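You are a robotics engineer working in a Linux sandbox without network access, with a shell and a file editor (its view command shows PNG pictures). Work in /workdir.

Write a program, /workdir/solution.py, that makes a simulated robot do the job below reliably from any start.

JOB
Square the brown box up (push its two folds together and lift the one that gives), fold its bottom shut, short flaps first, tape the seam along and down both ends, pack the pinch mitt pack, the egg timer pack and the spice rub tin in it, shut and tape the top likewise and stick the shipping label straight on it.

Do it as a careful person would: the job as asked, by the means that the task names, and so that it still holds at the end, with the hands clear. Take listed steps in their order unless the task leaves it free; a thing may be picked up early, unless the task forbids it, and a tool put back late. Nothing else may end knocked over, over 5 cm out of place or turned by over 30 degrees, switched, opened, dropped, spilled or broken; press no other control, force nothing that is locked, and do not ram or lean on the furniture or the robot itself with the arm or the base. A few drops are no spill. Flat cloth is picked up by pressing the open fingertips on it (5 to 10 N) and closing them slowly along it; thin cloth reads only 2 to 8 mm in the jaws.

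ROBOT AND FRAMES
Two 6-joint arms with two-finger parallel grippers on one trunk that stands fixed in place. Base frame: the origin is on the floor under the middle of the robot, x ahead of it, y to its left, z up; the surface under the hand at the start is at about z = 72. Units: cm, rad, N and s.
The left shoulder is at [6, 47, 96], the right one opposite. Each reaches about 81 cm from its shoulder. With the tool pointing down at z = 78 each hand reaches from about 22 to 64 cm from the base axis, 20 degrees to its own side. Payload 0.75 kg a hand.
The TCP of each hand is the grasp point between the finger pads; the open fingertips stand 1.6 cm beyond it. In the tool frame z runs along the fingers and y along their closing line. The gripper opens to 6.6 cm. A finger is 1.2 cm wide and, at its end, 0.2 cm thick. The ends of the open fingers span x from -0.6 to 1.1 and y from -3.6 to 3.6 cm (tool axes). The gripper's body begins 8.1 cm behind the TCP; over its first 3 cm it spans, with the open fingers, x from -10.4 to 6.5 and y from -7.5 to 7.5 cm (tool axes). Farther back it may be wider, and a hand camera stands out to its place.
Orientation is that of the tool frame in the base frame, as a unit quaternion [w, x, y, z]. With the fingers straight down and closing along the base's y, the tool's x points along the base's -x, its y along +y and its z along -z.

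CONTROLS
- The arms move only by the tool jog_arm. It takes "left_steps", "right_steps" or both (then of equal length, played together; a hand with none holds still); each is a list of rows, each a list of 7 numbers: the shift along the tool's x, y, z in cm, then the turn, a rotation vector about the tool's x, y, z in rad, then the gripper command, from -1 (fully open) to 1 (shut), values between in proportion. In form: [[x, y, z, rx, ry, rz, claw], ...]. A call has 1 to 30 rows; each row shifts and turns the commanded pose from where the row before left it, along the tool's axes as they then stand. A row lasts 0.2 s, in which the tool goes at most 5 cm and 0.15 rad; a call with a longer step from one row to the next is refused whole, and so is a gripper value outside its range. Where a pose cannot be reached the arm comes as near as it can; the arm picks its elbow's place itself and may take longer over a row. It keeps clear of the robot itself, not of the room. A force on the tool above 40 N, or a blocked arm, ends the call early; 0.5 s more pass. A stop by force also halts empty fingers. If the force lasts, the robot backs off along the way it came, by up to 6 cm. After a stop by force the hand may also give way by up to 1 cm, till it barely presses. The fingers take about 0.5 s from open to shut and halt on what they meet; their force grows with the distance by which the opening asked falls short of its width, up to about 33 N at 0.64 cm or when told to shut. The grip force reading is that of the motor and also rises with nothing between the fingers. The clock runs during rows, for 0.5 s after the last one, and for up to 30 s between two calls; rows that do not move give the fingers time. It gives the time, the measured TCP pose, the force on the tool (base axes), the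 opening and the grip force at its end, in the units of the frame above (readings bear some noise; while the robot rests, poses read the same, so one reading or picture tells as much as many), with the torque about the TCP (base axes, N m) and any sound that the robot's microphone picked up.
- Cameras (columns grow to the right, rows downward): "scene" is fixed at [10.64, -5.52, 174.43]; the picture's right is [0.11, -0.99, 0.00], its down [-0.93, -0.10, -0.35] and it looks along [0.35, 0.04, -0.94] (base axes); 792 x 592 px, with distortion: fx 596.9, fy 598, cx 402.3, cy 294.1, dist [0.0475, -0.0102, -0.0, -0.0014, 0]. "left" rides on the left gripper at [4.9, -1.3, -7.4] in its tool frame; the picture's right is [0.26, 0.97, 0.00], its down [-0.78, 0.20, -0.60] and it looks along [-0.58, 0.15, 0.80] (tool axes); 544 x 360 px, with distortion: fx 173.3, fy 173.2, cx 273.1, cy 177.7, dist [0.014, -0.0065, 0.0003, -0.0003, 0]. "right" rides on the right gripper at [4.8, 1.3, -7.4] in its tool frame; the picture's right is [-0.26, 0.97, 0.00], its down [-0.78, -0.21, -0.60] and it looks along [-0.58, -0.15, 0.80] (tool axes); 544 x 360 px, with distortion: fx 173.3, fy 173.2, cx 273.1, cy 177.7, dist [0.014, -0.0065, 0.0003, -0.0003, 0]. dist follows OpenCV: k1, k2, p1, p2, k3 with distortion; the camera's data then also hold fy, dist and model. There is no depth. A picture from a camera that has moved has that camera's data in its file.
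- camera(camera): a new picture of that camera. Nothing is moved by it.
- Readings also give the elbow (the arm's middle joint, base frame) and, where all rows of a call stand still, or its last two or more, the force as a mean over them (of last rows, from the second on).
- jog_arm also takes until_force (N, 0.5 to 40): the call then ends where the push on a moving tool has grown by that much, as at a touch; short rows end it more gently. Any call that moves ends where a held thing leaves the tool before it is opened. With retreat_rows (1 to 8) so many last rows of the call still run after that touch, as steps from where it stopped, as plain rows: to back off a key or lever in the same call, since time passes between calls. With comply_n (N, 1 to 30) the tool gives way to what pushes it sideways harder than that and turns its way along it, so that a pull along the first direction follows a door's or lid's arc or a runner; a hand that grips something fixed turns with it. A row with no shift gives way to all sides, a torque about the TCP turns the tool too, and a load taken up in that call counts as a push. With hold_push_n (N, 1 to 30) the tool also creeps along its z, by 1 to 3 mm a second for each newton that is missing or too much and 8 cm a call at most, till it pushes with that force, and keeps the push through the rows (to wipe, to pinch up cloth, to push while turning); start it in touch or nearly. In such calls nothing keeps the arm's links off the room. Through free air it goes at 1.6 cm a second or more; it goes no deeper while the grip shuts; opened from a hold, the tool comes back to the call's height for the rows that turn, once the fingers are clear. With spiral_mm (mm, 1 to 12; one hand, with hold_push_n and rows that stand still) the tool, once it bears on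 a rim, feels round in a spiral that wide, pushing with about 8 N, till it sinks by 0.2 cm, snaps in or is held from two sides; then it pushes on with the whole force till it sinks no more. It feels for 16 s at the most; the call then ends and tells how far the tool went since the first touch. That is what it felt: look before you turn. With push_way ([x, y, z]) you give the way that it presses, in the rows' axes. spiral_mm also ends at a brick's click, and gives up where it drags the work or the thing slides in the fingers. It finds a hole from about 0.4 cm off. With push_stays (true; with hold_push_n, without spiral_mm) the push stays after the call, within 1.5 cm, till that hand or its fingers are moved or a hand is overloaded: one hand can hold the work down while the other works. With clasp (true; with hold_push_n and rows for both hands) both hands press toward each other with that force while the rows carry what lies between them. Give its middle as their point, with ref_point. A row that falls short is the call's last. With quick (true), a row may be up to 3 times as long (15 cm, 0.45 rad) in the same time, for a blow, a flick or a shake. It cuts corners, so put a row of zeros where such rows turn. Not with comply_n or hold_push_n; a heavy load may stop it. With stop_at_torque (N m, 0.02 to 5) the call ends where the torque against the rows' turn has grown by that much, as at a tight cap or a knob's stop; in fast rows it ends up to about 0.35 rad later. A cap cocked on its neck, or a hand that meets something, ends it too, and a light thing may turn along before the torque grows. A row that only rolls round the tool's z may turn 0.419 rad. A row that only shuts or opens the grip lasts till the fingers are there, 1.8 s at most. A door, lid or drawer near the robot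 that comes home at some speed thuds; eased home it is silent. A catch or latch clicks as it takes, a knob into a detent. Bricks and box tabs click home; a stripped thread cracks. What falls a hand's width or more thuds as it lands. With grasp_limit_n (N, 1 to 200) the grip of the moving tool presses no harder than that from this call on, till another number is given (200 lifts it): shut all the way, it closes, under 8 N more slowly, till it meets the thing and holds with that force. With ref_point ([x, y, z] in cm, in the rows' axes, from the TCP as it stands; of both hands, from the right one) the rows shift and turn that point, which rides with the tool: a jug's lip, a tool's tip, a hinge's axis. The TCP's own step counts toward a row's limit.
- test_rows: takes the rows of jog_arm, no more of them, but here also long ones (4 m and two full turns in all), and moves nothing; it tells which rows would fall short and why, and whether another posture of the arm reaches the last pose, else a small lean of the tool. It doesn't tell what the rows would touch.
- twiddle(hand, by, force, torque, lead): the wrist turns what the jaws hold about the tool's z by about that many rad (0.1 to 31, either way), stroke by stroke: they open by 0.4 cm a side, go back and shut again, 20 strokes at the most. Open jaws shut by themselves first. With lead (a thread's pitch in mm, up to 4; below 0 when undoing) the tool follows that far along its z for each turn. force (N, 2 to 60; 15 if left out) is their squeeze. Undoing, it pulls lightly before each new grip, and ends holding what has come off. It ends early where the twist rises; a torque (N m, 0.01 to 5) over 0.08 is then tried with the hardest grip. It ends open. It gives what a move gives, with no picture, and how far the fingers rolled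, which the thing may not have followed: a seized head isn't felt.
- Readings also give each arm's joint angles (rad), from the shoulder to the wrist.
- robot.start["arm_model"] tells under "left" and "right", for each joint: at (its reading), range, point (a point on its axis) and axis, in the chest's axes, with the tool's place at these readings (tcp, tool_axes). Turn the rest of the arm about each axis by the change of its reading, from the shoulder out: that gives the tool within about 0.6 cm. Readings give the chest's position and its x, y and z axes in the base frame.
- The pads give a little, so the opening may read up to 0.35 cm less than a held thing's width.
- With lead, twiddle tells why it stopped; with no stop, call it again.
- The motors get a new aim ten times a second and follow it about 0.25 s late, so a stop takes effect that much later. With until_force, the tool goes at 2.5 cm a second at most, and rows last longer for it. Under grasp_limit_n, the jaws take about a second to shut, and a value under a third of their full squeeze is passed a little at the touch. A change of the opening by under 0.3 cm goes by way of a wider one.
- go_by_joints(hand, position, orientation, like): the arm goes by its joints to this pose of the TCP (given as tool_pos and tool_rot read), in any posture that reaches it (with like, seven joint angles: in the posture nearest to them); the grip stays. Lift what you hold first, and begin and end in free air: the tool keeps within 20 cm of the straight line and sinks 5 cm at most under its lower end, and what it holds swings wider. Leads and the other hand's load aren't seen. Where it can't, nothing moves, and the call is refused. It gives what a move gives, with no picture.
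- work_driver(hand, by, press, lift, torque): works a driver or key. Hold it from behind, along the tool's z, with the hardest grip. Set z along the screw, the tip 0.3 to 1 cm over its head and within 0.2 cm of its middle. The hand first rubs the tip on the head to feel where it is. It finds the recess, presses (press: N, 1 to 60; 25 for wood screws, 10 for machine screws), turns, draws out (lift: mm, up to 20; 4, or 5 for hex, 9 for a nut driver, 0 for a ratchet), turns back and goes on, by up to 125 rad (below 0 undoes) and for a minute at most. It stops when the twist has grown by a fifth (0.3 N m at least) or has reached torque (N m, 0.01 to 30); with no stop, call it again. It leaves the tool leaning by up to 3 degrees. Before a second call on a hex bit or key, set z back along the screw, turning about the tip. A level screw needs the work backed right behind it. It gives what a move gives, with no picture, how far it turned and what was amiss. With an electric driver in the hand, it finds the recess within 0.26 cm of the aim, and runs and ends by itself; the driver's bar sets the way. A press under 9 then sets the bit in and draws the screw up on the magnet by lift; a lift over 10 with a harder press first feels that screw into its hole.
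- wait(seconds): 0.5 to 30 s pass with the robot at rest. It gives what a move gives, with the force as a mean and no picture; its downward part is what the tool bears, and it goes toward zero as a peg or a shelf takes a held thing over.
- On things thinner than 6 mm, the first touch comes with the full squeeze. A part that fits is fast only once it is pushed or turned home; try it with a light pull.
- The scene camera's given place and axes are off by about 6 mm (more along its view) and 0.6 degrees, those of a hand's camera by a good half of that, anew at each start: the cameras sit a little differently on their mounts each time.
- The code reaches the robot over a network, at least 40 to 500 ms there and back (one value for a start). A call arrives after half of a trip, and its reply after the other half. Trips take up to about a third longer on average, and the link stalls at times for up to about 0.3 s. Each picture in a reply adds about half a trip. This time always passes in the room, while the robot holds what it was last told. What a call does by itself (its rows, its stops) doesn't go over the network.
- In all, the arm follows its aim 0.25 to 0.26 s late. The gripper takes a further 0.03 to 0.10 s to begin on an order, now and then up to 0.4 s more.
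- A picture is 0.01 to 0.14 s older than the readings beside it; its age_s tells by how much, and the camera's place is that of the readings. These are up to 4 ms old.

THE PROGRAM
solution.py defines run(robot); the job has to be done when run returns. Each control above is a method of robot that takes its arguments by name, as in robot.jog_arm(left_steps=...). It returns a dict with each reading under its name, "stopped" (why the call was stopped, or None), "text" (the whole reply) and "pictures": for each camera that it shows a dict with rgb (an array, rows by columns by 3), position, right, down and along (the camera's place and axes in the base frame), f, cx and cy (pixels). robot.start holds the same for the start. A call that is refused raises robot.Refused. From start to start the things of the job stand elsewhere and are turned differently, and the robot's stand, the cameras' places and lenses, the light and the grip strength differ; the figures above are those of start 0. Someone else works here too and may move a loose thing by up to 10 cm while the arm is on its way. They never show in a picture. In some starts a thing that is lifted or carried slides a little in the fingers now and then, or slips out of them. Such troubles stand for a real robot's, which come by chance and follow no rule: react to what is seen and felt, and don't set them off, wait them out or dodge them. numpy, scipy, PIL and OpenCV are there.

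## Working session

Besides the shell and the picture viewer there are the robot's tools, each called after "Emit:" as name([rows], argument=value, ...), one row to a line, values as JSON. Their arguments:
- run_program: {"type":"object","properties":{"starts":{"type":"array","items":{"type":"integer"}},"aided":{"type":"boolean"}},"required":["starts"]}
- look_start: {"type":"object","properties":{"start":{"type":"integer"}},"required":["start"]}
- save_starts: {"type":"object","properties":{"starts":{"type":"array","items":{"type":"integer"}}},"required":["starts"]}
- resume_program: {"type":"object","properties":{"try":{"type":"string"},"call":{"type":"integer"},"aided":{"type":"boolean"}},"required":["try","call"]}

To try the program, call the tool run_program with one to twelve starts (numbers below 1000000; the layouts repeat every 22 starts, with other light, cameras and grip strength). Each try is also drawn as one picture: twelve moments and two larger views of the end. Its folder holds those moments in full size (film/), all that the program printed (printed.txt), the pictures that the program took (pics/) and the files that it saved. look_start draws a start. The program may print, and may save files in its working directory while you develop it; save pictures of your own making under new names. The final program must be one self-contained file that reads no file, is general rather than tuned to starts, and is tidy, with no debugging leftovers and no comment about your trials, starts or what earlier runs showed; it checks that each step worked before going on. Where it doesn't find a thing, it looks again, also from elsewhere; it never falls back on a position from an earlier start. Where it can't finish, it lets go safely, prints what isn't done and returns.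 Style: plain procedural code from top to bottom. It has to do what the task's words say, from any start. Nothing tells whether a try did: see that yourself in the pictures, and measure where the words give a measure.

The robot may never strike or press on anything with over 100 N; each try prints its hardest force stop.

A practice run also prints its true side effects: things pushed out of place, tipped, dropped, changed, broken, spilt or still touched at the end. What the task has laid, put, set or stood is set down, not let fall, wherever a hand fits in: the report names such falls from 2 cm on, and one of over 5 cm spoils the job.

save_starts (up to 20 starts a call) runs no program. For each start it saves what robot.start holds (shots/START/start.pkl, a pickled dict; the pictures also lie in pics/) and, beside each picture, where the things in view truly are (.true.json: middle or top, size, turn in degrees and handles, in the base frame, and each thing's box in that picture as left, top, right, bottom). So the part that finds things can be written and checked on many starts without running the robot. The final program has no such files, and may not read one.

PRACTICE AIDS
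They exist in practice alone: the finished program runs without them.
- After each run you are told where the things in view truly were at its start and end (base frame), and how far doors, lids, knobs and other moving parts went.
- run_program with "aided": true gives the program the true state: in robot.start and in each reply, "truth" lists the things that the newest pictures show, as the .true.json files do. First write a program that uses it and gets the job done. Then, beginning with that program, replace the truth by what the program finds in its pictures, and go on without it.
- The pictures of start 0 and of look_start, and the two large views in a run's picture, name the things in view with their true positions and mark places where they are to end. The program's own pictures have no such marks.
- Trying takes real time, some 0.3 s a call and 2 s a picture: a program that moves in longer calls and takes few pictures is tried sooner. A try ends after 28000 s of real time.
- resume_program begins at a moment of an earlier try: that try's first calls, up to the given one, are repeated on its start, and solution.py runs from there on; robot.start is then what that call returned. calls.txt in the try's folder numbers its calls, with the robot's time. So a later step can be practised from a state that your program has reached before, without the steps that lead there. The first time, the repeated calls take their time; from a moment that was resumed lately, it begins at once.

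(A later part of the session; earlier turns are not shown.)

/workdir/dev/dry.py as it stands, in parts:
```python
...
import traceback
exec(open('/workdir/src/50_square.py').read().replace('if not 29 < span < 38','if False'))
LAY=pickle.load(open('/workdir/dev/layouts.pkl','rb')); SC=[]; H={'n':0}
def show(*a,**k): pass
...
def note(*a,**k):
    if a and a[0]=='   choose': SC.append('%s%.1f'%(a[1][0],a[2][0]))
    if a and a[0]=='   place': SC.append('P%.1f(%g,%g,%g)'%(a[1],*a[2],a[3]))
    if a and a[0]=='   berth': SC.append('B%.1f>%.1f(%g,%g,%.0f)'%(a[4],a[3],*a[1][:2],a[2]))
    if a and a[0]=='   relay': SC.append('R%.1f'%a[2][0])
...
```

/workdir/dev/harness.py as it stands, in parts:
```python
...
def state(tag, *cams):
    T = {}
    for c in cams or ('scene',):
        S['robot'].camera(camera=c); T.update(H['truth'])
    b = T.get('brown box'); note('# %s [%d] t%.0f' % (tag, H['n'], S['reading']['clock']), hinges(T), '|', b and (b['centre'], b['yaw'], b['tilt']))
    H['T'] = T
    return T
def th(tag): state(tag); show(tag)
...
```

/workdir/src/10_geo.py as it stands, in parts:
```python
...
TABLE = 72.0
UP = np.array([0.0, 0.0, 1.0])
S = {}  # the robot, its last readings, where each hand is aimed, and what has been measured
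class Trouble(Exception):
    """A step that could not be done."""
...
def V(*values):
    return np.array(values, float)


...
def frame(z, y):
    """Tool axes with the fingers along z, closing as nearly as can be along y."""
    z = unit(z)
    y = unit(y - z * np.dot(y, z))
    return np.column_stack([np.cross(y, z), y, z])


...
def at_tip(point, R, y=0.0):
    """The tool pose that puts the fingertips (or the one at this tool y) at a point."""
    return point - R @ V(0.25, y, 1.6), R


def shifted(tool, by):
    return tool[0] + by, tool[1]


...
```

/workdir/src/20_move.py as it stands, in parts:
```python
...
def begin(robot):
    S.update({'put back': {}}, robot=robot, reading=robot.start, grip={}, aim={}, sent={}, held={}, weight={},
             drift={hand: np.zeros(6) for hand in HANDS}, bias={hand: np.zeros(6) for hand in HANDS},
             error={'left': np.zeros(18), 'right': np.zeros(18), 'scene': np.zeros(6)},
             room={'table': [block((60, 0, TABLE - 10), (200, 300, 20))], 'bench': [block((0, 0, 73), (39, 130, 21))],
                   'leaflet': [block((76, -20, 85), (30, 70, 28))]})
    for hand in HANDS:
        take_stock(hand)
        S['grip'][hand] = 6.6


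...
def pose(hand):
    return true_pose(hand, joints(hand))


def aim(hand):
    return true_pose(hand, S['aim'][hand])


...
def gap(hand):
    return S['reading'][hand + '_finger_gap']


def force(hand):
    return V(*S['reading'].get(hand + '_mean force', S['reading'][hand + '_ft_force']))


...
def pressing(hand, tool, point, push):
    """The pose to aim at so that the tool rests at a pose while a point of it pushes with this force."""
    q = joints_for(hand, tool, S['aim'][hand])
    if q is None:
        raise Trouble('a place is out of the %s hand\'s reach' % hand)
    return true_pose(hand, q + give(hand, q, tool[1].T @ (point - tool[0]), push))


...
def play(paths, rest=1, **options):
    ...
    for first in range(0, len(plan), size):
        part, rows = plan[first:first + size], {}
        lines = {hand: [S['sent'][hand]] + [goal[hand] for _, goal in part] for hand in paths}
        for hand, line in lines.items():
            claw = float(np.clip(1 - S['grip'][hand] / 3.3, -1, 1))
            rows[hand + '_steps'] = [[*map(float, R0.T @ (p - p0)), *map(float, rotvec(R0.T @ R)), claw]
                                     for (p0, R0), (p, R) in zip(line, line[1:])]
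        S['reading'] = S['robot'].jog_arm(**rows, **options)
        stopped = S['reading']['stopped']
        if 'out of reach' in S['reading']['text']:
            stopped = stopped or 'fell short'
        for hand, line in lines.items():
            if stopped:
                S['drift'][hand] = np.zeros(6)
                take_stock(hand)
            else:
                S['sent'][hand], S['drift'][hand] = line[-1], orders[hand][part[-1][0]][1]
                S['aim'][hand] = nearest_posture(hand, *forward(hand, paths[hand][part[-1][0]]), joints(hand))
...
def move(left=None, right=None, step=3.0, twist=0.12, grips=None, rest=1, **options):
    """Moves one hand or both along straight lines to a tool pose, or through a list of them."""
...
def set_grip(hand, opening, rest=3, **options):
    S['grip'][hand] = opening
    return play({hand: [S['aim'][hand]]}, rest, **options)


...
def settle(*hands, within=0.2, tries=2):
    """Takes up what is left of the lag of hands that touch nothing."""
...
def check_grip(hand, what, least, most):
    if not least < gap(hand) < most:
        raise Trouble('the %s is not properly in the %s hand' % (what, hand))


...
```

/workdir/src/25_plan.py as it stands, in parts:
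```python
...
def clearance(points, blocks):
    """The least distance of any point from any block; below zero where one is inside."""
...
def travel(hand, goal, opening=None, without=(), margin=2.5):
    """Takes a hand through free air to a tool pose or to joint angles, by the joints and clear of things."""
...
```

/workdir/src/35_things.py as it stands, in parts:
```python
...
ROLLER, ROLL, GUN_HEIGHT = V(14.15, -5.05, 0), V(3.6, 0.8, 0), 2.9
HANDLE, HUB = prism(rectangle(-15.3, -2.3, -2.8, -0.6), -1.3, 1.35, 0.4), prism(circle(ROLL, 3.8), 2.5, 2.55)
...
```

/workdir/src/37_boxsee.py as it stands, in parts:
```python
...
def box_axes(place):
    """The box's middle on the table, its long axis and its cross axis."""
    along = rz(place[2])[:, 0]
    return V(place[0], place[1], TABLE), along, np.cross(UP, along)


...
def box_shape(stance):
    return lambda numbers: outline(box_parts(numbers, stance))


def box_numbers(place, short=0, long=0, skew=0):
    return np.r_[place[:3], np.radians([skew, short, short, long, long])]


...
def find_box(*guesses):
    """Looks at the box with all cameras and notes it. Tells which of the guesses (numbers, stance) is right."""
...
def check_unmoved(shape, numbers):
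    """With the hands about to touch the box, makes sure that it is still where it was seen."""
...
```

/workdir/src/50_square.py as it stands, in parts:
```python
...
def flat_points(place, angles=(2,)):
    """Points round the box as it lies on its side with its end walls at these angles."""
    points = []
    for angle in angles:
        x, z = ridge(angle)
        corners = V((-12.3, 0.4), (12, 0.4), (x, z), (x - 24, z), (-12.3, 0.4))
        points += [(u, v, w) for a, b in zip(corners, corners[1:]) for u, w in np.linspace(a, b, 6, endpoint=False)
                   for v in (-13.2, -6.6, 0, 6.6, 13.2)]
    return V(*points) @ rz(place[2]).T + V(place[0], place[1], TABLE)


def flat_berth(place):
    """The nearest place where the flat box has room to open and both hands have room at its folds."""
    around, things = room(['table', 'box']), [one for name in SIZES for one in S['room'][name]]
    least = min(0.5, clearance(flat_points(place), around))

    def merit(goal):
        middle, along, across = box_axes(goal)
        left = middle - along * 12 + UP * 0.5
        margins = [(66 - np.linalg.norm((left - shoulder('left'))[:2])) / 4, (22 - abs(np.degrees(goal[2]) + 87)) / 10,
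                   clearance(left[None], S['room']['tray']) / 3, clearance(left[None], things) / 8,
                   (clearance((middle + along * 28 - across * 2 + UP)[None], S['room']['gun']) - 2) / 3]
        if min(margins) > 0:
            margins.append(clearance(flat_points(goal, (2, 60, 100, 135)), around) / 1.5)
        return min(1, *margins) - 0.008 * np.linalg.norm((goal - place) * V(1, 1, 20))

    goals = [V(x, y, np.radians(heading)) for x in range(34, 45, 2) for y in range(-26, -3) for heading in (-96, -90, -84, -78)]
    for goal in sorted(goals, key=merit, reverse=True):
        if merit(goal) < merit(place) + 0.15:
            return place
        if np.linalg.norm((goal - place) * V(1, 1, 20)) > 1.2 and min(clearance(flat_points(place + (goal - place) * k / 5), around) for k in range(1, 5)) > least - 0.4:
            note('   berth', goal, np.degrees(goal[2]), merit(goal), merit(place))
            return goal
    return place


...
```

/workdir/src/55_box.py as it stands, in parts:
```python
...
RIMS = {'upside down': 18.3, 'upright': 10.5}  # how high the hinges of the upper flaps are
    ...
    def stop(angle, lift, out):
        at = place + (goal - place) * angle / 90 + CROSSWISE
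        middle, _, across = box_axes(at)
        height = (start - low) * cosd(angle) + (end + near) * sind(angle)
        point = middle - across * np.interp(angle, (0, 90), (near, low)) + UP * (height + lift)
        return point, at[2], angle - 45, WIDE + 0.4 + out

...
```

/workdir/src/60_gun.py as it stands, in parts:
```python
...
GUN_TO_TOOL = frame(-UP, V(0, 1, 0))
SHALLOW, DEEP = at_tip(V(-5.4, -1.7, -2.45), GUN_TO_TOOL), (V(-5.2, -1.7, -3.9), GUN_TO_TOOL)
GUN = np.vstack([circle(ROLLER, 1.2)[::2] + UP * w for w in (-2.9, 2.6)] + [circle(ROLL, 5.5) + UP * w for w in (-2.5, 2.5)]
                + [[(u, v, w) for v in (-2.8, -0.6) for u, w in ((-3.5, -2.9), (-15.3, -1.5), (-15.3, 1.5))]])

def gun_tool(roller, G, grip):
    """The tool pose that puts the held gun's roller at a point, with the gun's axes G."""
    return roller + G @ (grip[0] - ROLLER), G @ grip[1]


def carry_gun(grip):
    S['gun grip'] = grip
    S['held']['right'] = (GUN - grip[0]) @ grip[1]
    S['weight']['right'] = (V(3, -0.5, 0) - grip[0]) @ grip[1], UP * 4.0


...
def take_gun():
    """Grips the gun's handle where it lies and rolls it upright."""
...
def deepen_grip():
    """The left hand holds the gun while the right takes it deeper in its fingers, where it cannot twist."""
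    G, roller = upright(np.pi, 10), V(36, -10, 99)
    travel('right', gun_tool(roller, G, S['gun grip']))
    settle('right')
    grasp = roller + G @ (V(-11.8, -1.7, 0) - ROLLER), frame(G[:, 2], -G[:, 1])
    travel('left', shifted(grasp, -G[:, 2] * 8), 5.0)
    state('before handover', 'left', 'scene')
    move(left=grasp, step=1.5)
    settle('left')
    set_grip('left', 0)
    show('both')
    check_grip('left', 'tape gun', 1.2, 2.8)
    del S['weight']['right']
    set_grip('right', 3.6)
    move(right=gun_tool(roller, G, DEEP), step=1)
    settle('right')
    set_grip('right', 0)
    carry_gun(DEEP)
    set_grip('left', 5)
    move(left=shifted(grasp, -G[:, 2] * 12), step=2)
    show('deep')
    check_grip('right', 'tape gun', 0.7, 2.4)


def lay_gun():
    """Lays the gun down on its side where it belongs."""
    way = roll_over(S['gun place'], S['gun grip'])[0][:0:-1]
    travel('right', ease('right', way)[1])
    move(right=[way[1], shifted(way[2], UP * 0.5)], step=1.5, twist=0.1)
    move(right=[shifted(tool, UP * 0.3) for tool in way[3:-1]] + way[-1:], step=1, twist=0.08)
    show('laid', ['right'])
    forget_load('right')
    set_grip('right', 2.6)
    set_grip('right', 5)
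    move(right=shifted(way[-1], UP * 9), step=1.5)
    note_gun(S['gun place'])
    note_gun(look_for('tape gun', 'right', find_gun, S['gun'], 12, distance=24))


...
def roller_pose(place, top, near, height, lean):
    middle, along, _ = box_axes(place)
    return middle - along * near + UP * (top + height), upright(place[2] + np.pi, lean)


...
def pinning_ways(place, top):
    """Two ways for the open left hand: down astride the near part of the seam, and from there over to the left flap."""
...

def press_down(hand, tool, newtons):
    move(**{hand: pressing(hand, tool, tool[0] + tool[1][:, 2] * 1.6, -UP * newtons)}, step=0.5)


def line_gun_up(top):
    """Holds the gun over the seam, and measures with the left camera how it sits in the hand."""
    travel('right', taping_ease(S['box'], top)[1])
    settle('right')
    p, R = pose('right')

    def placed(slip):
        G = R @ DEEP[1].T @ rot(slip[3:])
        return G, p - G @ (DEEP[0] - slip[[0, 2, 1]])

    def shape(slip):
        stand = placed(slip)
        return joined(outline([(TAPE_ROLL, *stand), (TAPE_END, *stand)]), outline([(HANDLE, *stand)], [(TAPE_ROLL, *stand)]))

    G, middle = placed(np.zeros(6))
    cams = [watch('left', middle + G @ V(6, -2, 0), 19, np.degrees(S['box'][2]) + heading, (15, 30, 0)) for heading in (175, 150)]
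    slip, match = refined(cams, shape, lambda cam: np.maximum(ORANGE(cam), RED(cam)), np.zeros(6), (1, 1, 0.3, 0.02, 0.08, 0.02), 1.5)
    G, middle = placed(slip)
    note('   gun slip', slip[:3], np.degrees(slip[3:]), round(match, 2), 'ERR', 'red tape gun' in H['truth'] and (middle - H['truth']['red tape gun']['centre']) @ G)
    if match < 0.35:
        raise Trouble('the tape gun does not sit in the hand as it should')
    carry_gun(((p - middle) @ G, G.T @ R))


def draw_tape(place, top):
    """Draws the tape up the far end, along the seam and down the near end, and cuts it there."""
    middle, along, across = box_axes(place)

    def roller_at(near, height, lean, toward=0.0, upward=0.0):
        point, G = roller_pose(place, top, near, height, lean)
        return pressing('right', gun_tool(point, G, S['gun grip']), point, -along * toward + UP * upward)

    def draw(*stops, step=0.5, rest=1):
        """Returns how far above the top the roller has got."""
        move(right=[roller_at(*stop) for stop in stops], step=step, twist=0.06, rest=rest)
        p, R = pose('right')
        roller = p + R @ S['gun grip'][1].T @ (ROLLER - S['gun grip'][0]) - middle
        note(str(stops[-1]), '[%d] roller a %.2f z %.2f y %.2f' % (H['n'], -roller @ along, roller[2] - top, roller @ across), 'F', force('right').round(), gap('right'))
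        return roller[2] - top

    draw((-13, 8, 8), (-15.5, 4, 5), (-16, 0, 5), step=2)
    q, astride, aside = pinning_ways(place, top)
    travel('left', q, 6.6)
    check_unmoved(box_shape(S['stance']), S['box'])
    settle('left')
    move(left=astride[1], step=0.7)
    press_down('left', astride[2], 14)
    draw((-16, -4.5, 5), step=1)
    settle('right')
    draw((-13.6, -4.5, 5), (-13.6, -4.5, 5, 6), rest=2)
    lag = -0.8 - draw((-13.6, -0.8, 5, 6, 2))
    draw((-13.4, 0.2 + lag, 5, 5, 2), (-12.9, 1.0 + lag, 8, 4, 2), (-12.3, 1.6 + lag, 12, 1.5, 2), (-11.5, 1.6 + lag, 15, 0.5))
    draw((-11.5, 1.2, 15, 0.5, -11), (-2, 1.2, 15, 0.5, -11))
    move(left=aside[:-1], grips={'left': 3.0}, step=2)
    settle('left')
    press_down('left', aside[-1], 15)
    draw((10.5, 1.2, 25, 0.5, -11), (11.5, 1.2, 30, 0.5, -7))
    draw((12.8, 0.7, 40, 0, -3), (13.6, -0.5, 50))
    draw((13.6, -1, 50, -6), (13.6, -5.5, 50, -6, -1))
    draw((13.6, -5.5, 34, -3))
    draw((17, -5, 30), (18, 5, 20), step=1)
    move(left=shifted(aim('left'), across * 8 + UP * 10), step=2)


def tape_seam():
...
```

View /workdir/view/v.png

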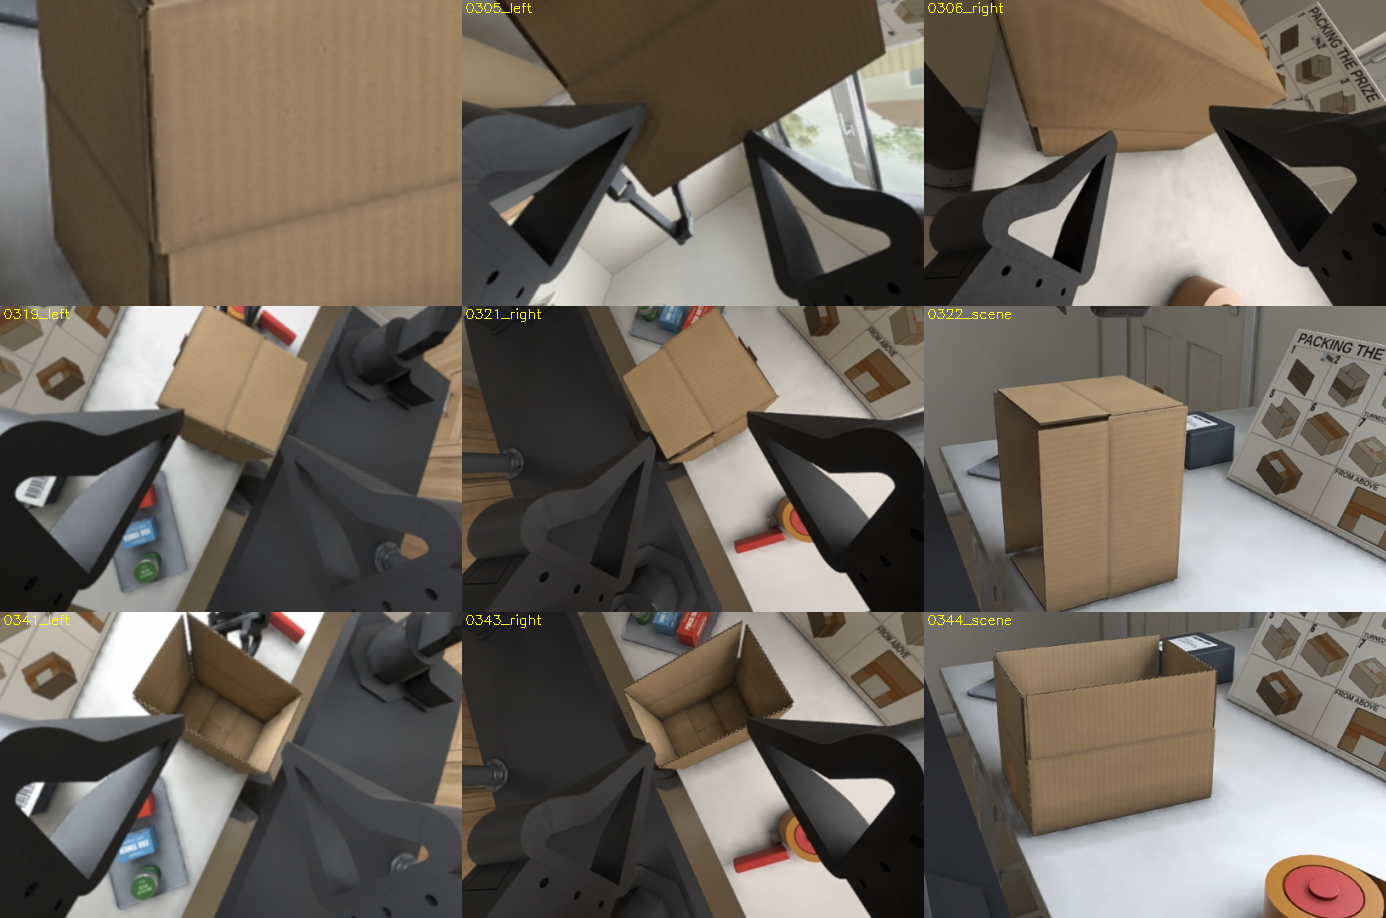

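```bash
cd /workdir
for r in 061_start3 068_start3 066_start3 067_start3; do [ -f runs/$r/log.txt ] && echo "## $r" && grep -E "heard|roller" runs/$r/log.txt | cut -c1-150 | head -30; done
```

```text
## 061_start3
(-15, -4.5, 5)  [192] roller a -14.89 z -4.42 y 1.55 F [23.  9. -8.] T [0.16 0.07 0.35] 1.37
   call 193 ['heard: rip']
(-13.6, -4.5, 5, 6)  [193] roller a -13.27 z -4.38 y 1.52 F [16.  4. -6.] T [-0.17 -1.09 -0.01] 1.38
   call 194 ['heard: rip']
(-13.6, -0.8, 5, 6, 2)  [194] roller a -13.03 z -0.46 y 1.82 F [ 10.   0. -13.] T [ 0.38 -1.    0.36] 1.44
   call 195 ['heard: rip']
(-11.5, np.float64(1.3614878880263972), 15, 0.5, 0)  [195] roller a -11.21 z 1.58 y 1.72 F [19.  9. -5.] T [0.16 0.1  0.29] 1.37
(-11.5, 1.2, 15, 0.5, -11)  [196] roller a -11.08 z 1.45 y 1.67 F [ 0. -1.  8.] T [-0.11 -0.32  0.4 ] 1.37
   call 197 ['heard: rip, rip, rip']
(-2, 1.2, 15, 0.5, -11)  [197] roller a -1.33 z 1.46 y 1.24 F [13.  5.  2.] T [ 0.07 -0.15  0.41] 1.37
   call 201 ['heard: rip, rip']
   call 202 ['heard: rip, rip']
(10.5, 1.2, 25, 0.5, -11)  [202] roller a 11.27 z 1.51 y 1.46 F [7. 6. 5.] T [ 0.02 -0.47  0.39] 1.37
(11.5, 1.2, 30, 0.5, -7)  [204] roller a 12.05 z 1.51 y 1.46 F [8. 9. 0.] T [ 0.09 -0.36  0.36] 1.37
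(13.6, -0.5, 50)  [205] roller a 13.90 z -0.11 y 1.62 F [0. 1. 4.] T [-0.14  0.44 -0.11] 1.37
   call 206 ['heard: rip']
(13.6, -1, 50, -6)  [206] roller a 13.39 z -0.36 y 1.39 F [-5.  2.  4.] T [-0.03  1.18 -0.13] 1.45
   call 207 ['heard: rip']
(13.6, -5.5, 50, -6, -1)  [207] roller a 13.40 z -5.02 y 1.39 F [-5.  3.  4.] T [-0.08  1.22 -0.22] 1.46
   call 209 ['heard: snap']
(13.6, -5.5, 34, -3)  [209] roller a 13.51 z -4.83 y 1.62 F [ -5.  -0. -13.] T [ 0.18  0.74 -0.23] 1.46
(17, -5, 30)  [210] roller a 16.92 z -4.51 y 1.69 F [  6.  12. -11.] T [0.33 0.14 0.07] 1.37
(18, 5, 20)  [212] roller a 17.93 z 5.17 y 1.36 F [  2.   2. -13.] T [0.46 0.25 0.18] 1.37
## 068_start3
(-18, 9, 5)  [468] roller a -18.10 z 9.08 y 0.07 F [-26. -10.  -2.] T [ 0.35  0.14 -0.37] 1.31
(-16, -4.5, 5)  [473] roller a -15.99 z -4.14 y -0.22 F [2. 1. 0.] T [-0.1   0.08 -0.29] 1.31
   call 476 ['heard: rip']
(-13.6, -4.5, 5, 6)  [476] roller a -12.81 z -4.94 y 0.71 F [ 3. -2.  0.] T [ 0.38 -1.14  0.69] 1.41
   call 477 ['heard: rip']
(-13.6, -0.8, 5, 6, 2)  [477] roller a -12.64 z -0.85 y 0.82 F [ 6. -1. -7.] T [ 0.54 -0.97  0.41] 1.43
   call 478 ['heard: rip']
(-11.5, np.float64(1.6518310239242802), 15, 0.5)  [478] roller a -10.96 z 1.42 y 0.30 F [19.  8. -3.] T [0.19 0.12 0.34] 1.32
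   call 479 ['heard: rip, rip, rip']
(-2, 1.2, 15, 0.5, -11)  [479] roller a -1.46 z 1.01 y -0.11 F [11.  6. -0.] T [-0.03 -0.15  0.28] 1.32
   call 482 ['heard: rip, rip, rip']
   call 483 ['heard: rip']
(11.5, 1.2, 30, 0.5, -7)  [483] roller a 11.87 z 1.09 y 0.15 F [ 6.  5. -0.] T [ 0.09 -0.37  0.27] 1.32
(13.6, -0.5, 50)  [484] roller a 13.73 z -0.58 y 0.15 F [0. 1. 3.] T [-0.17  0.41 -0.16] 1.32
   call 485 ['heard: rip, rip, snap, rip']
(13.6, -5.5, 50, -6, -1)  [485] roller a 13.12 z -5.56 y -0.04 F [-7. -6.  5.] T [-0.19  1.17 -0.14] 1.41
   call 486 ['heard: snap']
(13.6, -5.5, 34, -3)  [486] roller a 13.39 z -5.28 y 0.27 F [-7. -3. -9.] T [ 0.38  0.76 -0.3 ] 1.42
(18, 5, 20)  [487] roller a 18.02 z 4.68 y 0.06 F [-1.  2. -5.] T [ 0.    0.21 -0.23] 1.3
## 066_start3
(-18, 9, 5)  [468] roller a -17.99 z 9.06 y 0.05 F [-26. -10.  -2.] T [ 0.35  0.13 -0.37] 1.31
(-16, -4.5, 5)  [474] roller a -15.93 z -4.23 y -0.26 F [ 1.  2. -0.] T [-0.13  0.06 -0.2 ] 1.31
   call 477 ['heard: rip']
(-13.6, -4.5, 5, 6)  [477] roller a -12.82 z -4.75 y 0.65 F [12.  2. -0.] T [ 0.25 -1.13  0.54] 1.37
   call 478 ['heard: rip']
(-13.6, -0.8, 5, 6, 2)  [478] roller a -12.79 z -0.65 y 0.72 F [12.  3. -7.] T [ 0.54 -0.91  0.32] 1.37
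   call 479 ['heard: rip']
(-11.5, np.float64(1.4487589737527238), 15, 0.5)  [479] roller a -11.25 z 1.16 y 0.02 F [19.  8. -4.] T [0.19 0.15 0.33] 1.29
   call 480 ['heard: rip, rip, rip']
(-2, 1.2, 15, 0.5, -11)  [480] roller a -1.44 z 1.05 y -0.27 F [12.  4.  0.] T [ 0.05 -0.15  0.39] 1.29
## 067_start3
(-18, 9, 5)  [468] roller a -17.99 z 9.06 y 0.05 F [-26. -10.  -2.] T [ 0.35  0.13 -0.37] 1.31
(-16, -4.5, 5)  [474] roller a -16.04 z -4.19 y -0.14 F [2. 1. 1.] T [-0.07  0.04 -0.27] 1.31
(-13.6, -4.5, 5, 6)  [477] roller a -12.85 z -4.81 y 0.56 F [ 3. -1. -0.] T [ 0.33 -1.17  0.64] 1.37
(-13.6, -0.8, 5, 6, 2)  [478] roller a -12.66 z -0.83 y 0.74 F [ 7.  2. -8.] T [ 0.64 -0.95  0.56] 1.39
(-11.5, np.float64(1.6326230925934404), 15, 0.5)  [479] roller a -12.74 z 1.96 y -0.28 F [20.  7. -2.] T [ 0.19 -0.38  0.42] 1.33
(-2, 1.2, 15, 0.5, -11)  [480] roller a -3.26 z 1.79 y -0.50 F [12.  2.  4.] T [-0.39 -0.71  0.14] 1.88
(11.5, 1.2, 30, 0.5, -7)  [486] roller a 13.40 z 0.00 y -0.59 F [ 9. 10. -6.] T [0.43 0.25 0.17] 1.28
(13.6, -0.5, 50)  [487] roller a 13.51 z -0.33 y 0.10 F [2. 2. 4.] T [0.1  0.34 0.08] 1.28
(13.6, -5.5, 50, -6, -1)  [488] roller a 10.96 z -4.25 y -0.92 F [-4. -6.  5.] T [-0.1   0.43 -0.14] 1.28
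(13.6, -5.5, 34, -3)  [489] roller a 11.82 z -4.81 y -0.47 F [ -2.  -2. -11.] T [ 0.62  0.28 -0.06] 1.27
(18, 5, 20)  [490] roller a 17.85 z 4.96 y 0.05 F [-0.  1. -9.] T [0.56 0.27 0.13] 1.27
```

```bash
cd /workdir && python3 - <<'E'
p='src/20_move.py'; s=open(p).read()
s=s.replace("""        stopped = S['reading']['stopped']
        if 'out of reach'""","""        S['rips'] += sum(line.count('rip') for line in S['reading']['text'].splitlines() if line.startswith('heard'))
        stopped = S['reading']['stopped']
        if 'out of reach'""")
s=s.replace("S.update({'put back': {}}, robot=robot, reading=robot.start, grip={}, aim={}, sent={}, held={}, weight={},","S.update({'put back': {}}, robot=robot, reading=robot.start, grip={}, aim={}, sent={}, held={}, weight={}, rips=0,")
open(p,'w').write(s)

p='src/50_square.py'; s=open(p).read()
s=s.replace("np.linspace(a, b, 6, endpoint=False)\n                   for v in (-13.2, -6.6, 0, 6.6, 13.2)]","np.linspace(a, b, 10, endpoint=False)\n                   for v in np.linspace(-13.2, 13.2, 7)]")
s=s.replace("""        if np.linalg.norm((goal - place) * V(1, 1, 20)) > 1.2 and min(clearance(flat_points(place + (goal - place) * k / 5), around) for k in range(1, 5)) > least - 0.4:
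""","""        passes = min(clearance(flat_points(place + (goal - place) * k / 5), around) for k in range(1, 5))
        if passes > least - 0.4 and np.linalg.norm((goal - place) * V(1, 1, 20)) > 1.8:
""")
open(p,'w').write(s)

p='src/60_gun.py'; s=open(p).read()
s=s.replace("at_tip(V(-5.4, -1.7, -2.45), GUN_TO_TOOL), (V(-5.2, -1.7, -3.9), GUN_TO_TOOL)","at_tip(V(-5.5, -1.7, -2.45), GUN_TO_TOOL), (V(-5.8, -1.7, -3.9), GUN_TO_TOOL)")
s=s.replace("((-3.5, -2.9), (-15.3, -1.5), (-15.3, 1.5))","((-4, -2.9), (-15.3, -1.5), (-15.3, 1.5))")
a=s.index("    grasp = roller + G @ (V(-11.8"); b=s.index("def lay_gun")
s=s[:a]+'''    grasp = roller + G @ (V(-12.1, -1.7, 0) - ROLLER), frame(G[:, 2], -G[:, 1])
    shallow, deep = gun_tool(roller, G, SHALLOW), gun_tool(roller, G, DEEP)
    travel('left', shifted(grasp, -G[:, 2] * 8), 5.0)
    settle('left')
    state('before handover', 'left')
    check_grip('right', 'tape gun', 1.2, 2.8)
    move(left=grasp, step=1.2)
    set_grip('left', 0)
    show('both')
    check_grip('left', 'tape gun', 1.2, 2.8)
    del S['weight']['right']
    set_grip('right', 3.6)
    move(right=[shifted(shallow, -G[:, 0] * 0.7), shifted(deep, -G[:, 0] * 0.3), deep], step=0.5, rest=2, until_force=40)
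    show('in')
    went_in = np.linalg.norm(pose('right')[0] - deep[0]) < 0.9
    if not went_in:
        move(right=shallow, step=0.5, until_force=40)
    set_grip('right', 0)
    carry_gun(DEEP if went_in else SHALLOW)
    set_grip('left', 5)
    move(left=shifted(grasp, -G[:, 2] * 12), step=2)
    show('deep')
    check_grip('right', 'tape gun', 0.7, 2.4 * went_in)


'''+s[b:]
a=s.index("def press_down"); b=s.index("def line_gun_up")
s=s[:a]+'''def press_down(hand, tool, newtons):
    """Presses the fingertips down with a force, on a surface that is about where this pose has them."""
    for _ in range(2):
        move(**{hand: pressing(hand, tool, tool[0] + tool[1][:, 2] * 1.6, -UP * newtons)}, step=0.5, rest=2)
        higher = pose(hand)[0][2] - tool[0][2]
        note('     press', hand, round(higher, 2), force(hand).round())
        if abs(higher) < 0.3:
            return
        tool = shifted(tool, UP * np.clip(higher, -1, 1))


'''+s[b:]
a=s.index("def draw_tape")
s=s[:a]+'''def draw_tape(place, top):
    """Draws the tape up the far end, along the seam and down the near end, and cuts it there.

    Returns the stretches where it was heard coming off the roll.
    """
    middle, along, across = box_axes(place)
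    off, laid = np.zeros(2), set()  # how much nearer and higher than expected the roller meets the box

    def roller_at(near, height, lean, toward=0.0, upward=0.0):
        point, G = roller_pose(place, top, near + off[0], height + off[1], lean)
        return pressing('right', gun_tool(point, G, S['gun grip']), point, -along * toward + UP * upward)

    def roller():
        p, R = pose('right')
        return p + R @ S['gun grip'][1].T @ (ROLLER - S['gun grip'][0])

    def twist():
        return V(*S['reading']['right_wrist_torque']) @ across

    def draw(*stops, step=0.5, rest=1):
        """Returns how far above the top the roller has got."""
        move(right=[roller_at(*stop) for stop in stops], step=step, twist=0.06, rest=rest)
        note(str(V(*stops[-1])), '[%d] roller a %.2f z %.2f y %.2f' % (H['n'], (middle - roller()) @ along, roller()[2] - TABLE - top, (roller() - middle) @ across), 'F', force('right').round(), 'T %.2f' % twist(), gap('right'), off)
        return roller()[2] - TABLE - top - off[1]

    def press_on_wall(*stop):
        """The twist on the wrist tells how hard the roller presses."""
        free, lever, expected = twist(), (pose('right')[0] - roller())[2] / 100, off[0]
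        for _ in range(4):
            draw(stop, rest=3)
            missing = stop[3] + (twist() - free) / lever
            note('     missing %.1f' % missing)
            if abs(missing) < 0.9:
                return
            off[0] = np.clip(off[0] + missing / 2.6, expected - 2.5, expected + 2.5)

    def listen(stretch, rips):
        note('     stretch', stretch, S['rips'])
        if S['rips'] >= rips:
            laid.add(stretch)
        S['rips'] = 0

    draw((-13, 8, 8), (-15.5, 4, 5), (-16, 0, 5), step=2)
    q, astride, aside = pinning_ways(place, top)
    travel('left', q, 6.6)
    check_unmoved(box_shape(S['stance']), S['box'])
    settle('left')
    move(left=astride[1], step=0.7)
    press_down('left', astride[2], 16)
    draw((-16, -4.8, 5), step=1)
    settle('right')
    S['rips'] = 0
    press_on_wall(-13.6, -4.8, 5, 6.2)
    lag = -0.8 - draw((-13.6, -0.8, 5, 6.2, 2))
    draw((-13.4, 0.2 + lag, 5, 5, 2), (-12.9, 1.0 + lag, 8, 4, 2), (-12.3, 1.6 + lag, 12, 1.5, 2), (-11.5, 1.6 + lag, 15, 0.5))
    listen('far end', 2)
    off[0] = np.clip((middle - roller()) @ along + 11.5, -0.5, 0.5) * 0
    off[1] = np.clip(draw((-11.5, 1.2, 15, 0.5, -10), rest=2) - 1.2, -1.2, 1.2)
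    draw((-11.5, 1.2, 15, 0.5, -10), (-2, 1.2, 15, 0.5, -10))
    move(left=aside[:-1], grips={'left': 3.0}, step=2)
    settle('left')
    press_down('left', aside[-1], 18)
    off[1] += np.clip(draw((7, 1.2, 23, 0.5, -10)) - 1.2, -0.6, 0.6)
    draw((10.5, 1.2, 25, 0.5, -10), (11.3, 1.2, 30, 0.5, -7))
    listen('seam', 6)
    draw((12.8, 0.9, 40, 0, -3), (14, -0.3, 50), (14.4, -0.8, 50), rest=2)
    press_on_wall(13.6, -0.8, 50, -6.2)
    draw((13.6, -5.5, 50, -6.2, -1))
    listen('near end', 2)
    draw((13.6, -5.5, 34, -3))
    draw((17, -5, 30), (18, 5, 20), step=1)
    move(left=shifted(aim('left'), across * 8 + UP * 10), step=2)
    return laid


def tape_seam():
    top, shut = RIMS[S['stance']] + 0.12, (box_numbers(S['box'], 90, 90), S['stance'])
    if S['goes']:
        find_box((S['box'], S['stance']), shut)
    else:
        S['taped'] = set()
    if len(S['taped']) < 3:
        take_gun()
        deepen_grip()
        line_gun_up(top)
        S['taped'] |= draw_tape(S['box'][:3], top)
        th('taped')
        lay_gun()
    springs_open = find_box(shut, (box_numbers(S['box'], 90, 50), S['stance']))
    if springs_open:
        S['taped'] = set()
    if len(S['taped']) < 3:
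        raise Trouble('the tape has not stuck all the way')
'''
s=s.replace("    off[0] = np.clip((middle - roller()) @ along + 11.5, -0.5, 0.5) * 0\n","    off[0] = 0\n")
open(p,'w').write(s)
E
python3 - <<'E'
import pickle
r=pickle.load(open('/workdir/shots/0/start.pkl','rb')); print([k for k in r])
E
```

```text
['stopped', 'text', 'clock', 'left_tool_pos', 'left_tool_rot', 'left_ft_force', 'left_wrist_torque', 'left_finger_gap', 'left_grip_force', 'left_joint angles', 'left_elbow', 'right_tool_pos', 'right_tool_rot', 'right_ft_force', 'right_wrist_torque', 'right_finger_gap', 'right_grip_force', 'right_joint angles', 'right_elbow', 'chest position', 'chest axes', 'pictures', 'arm_model']
```

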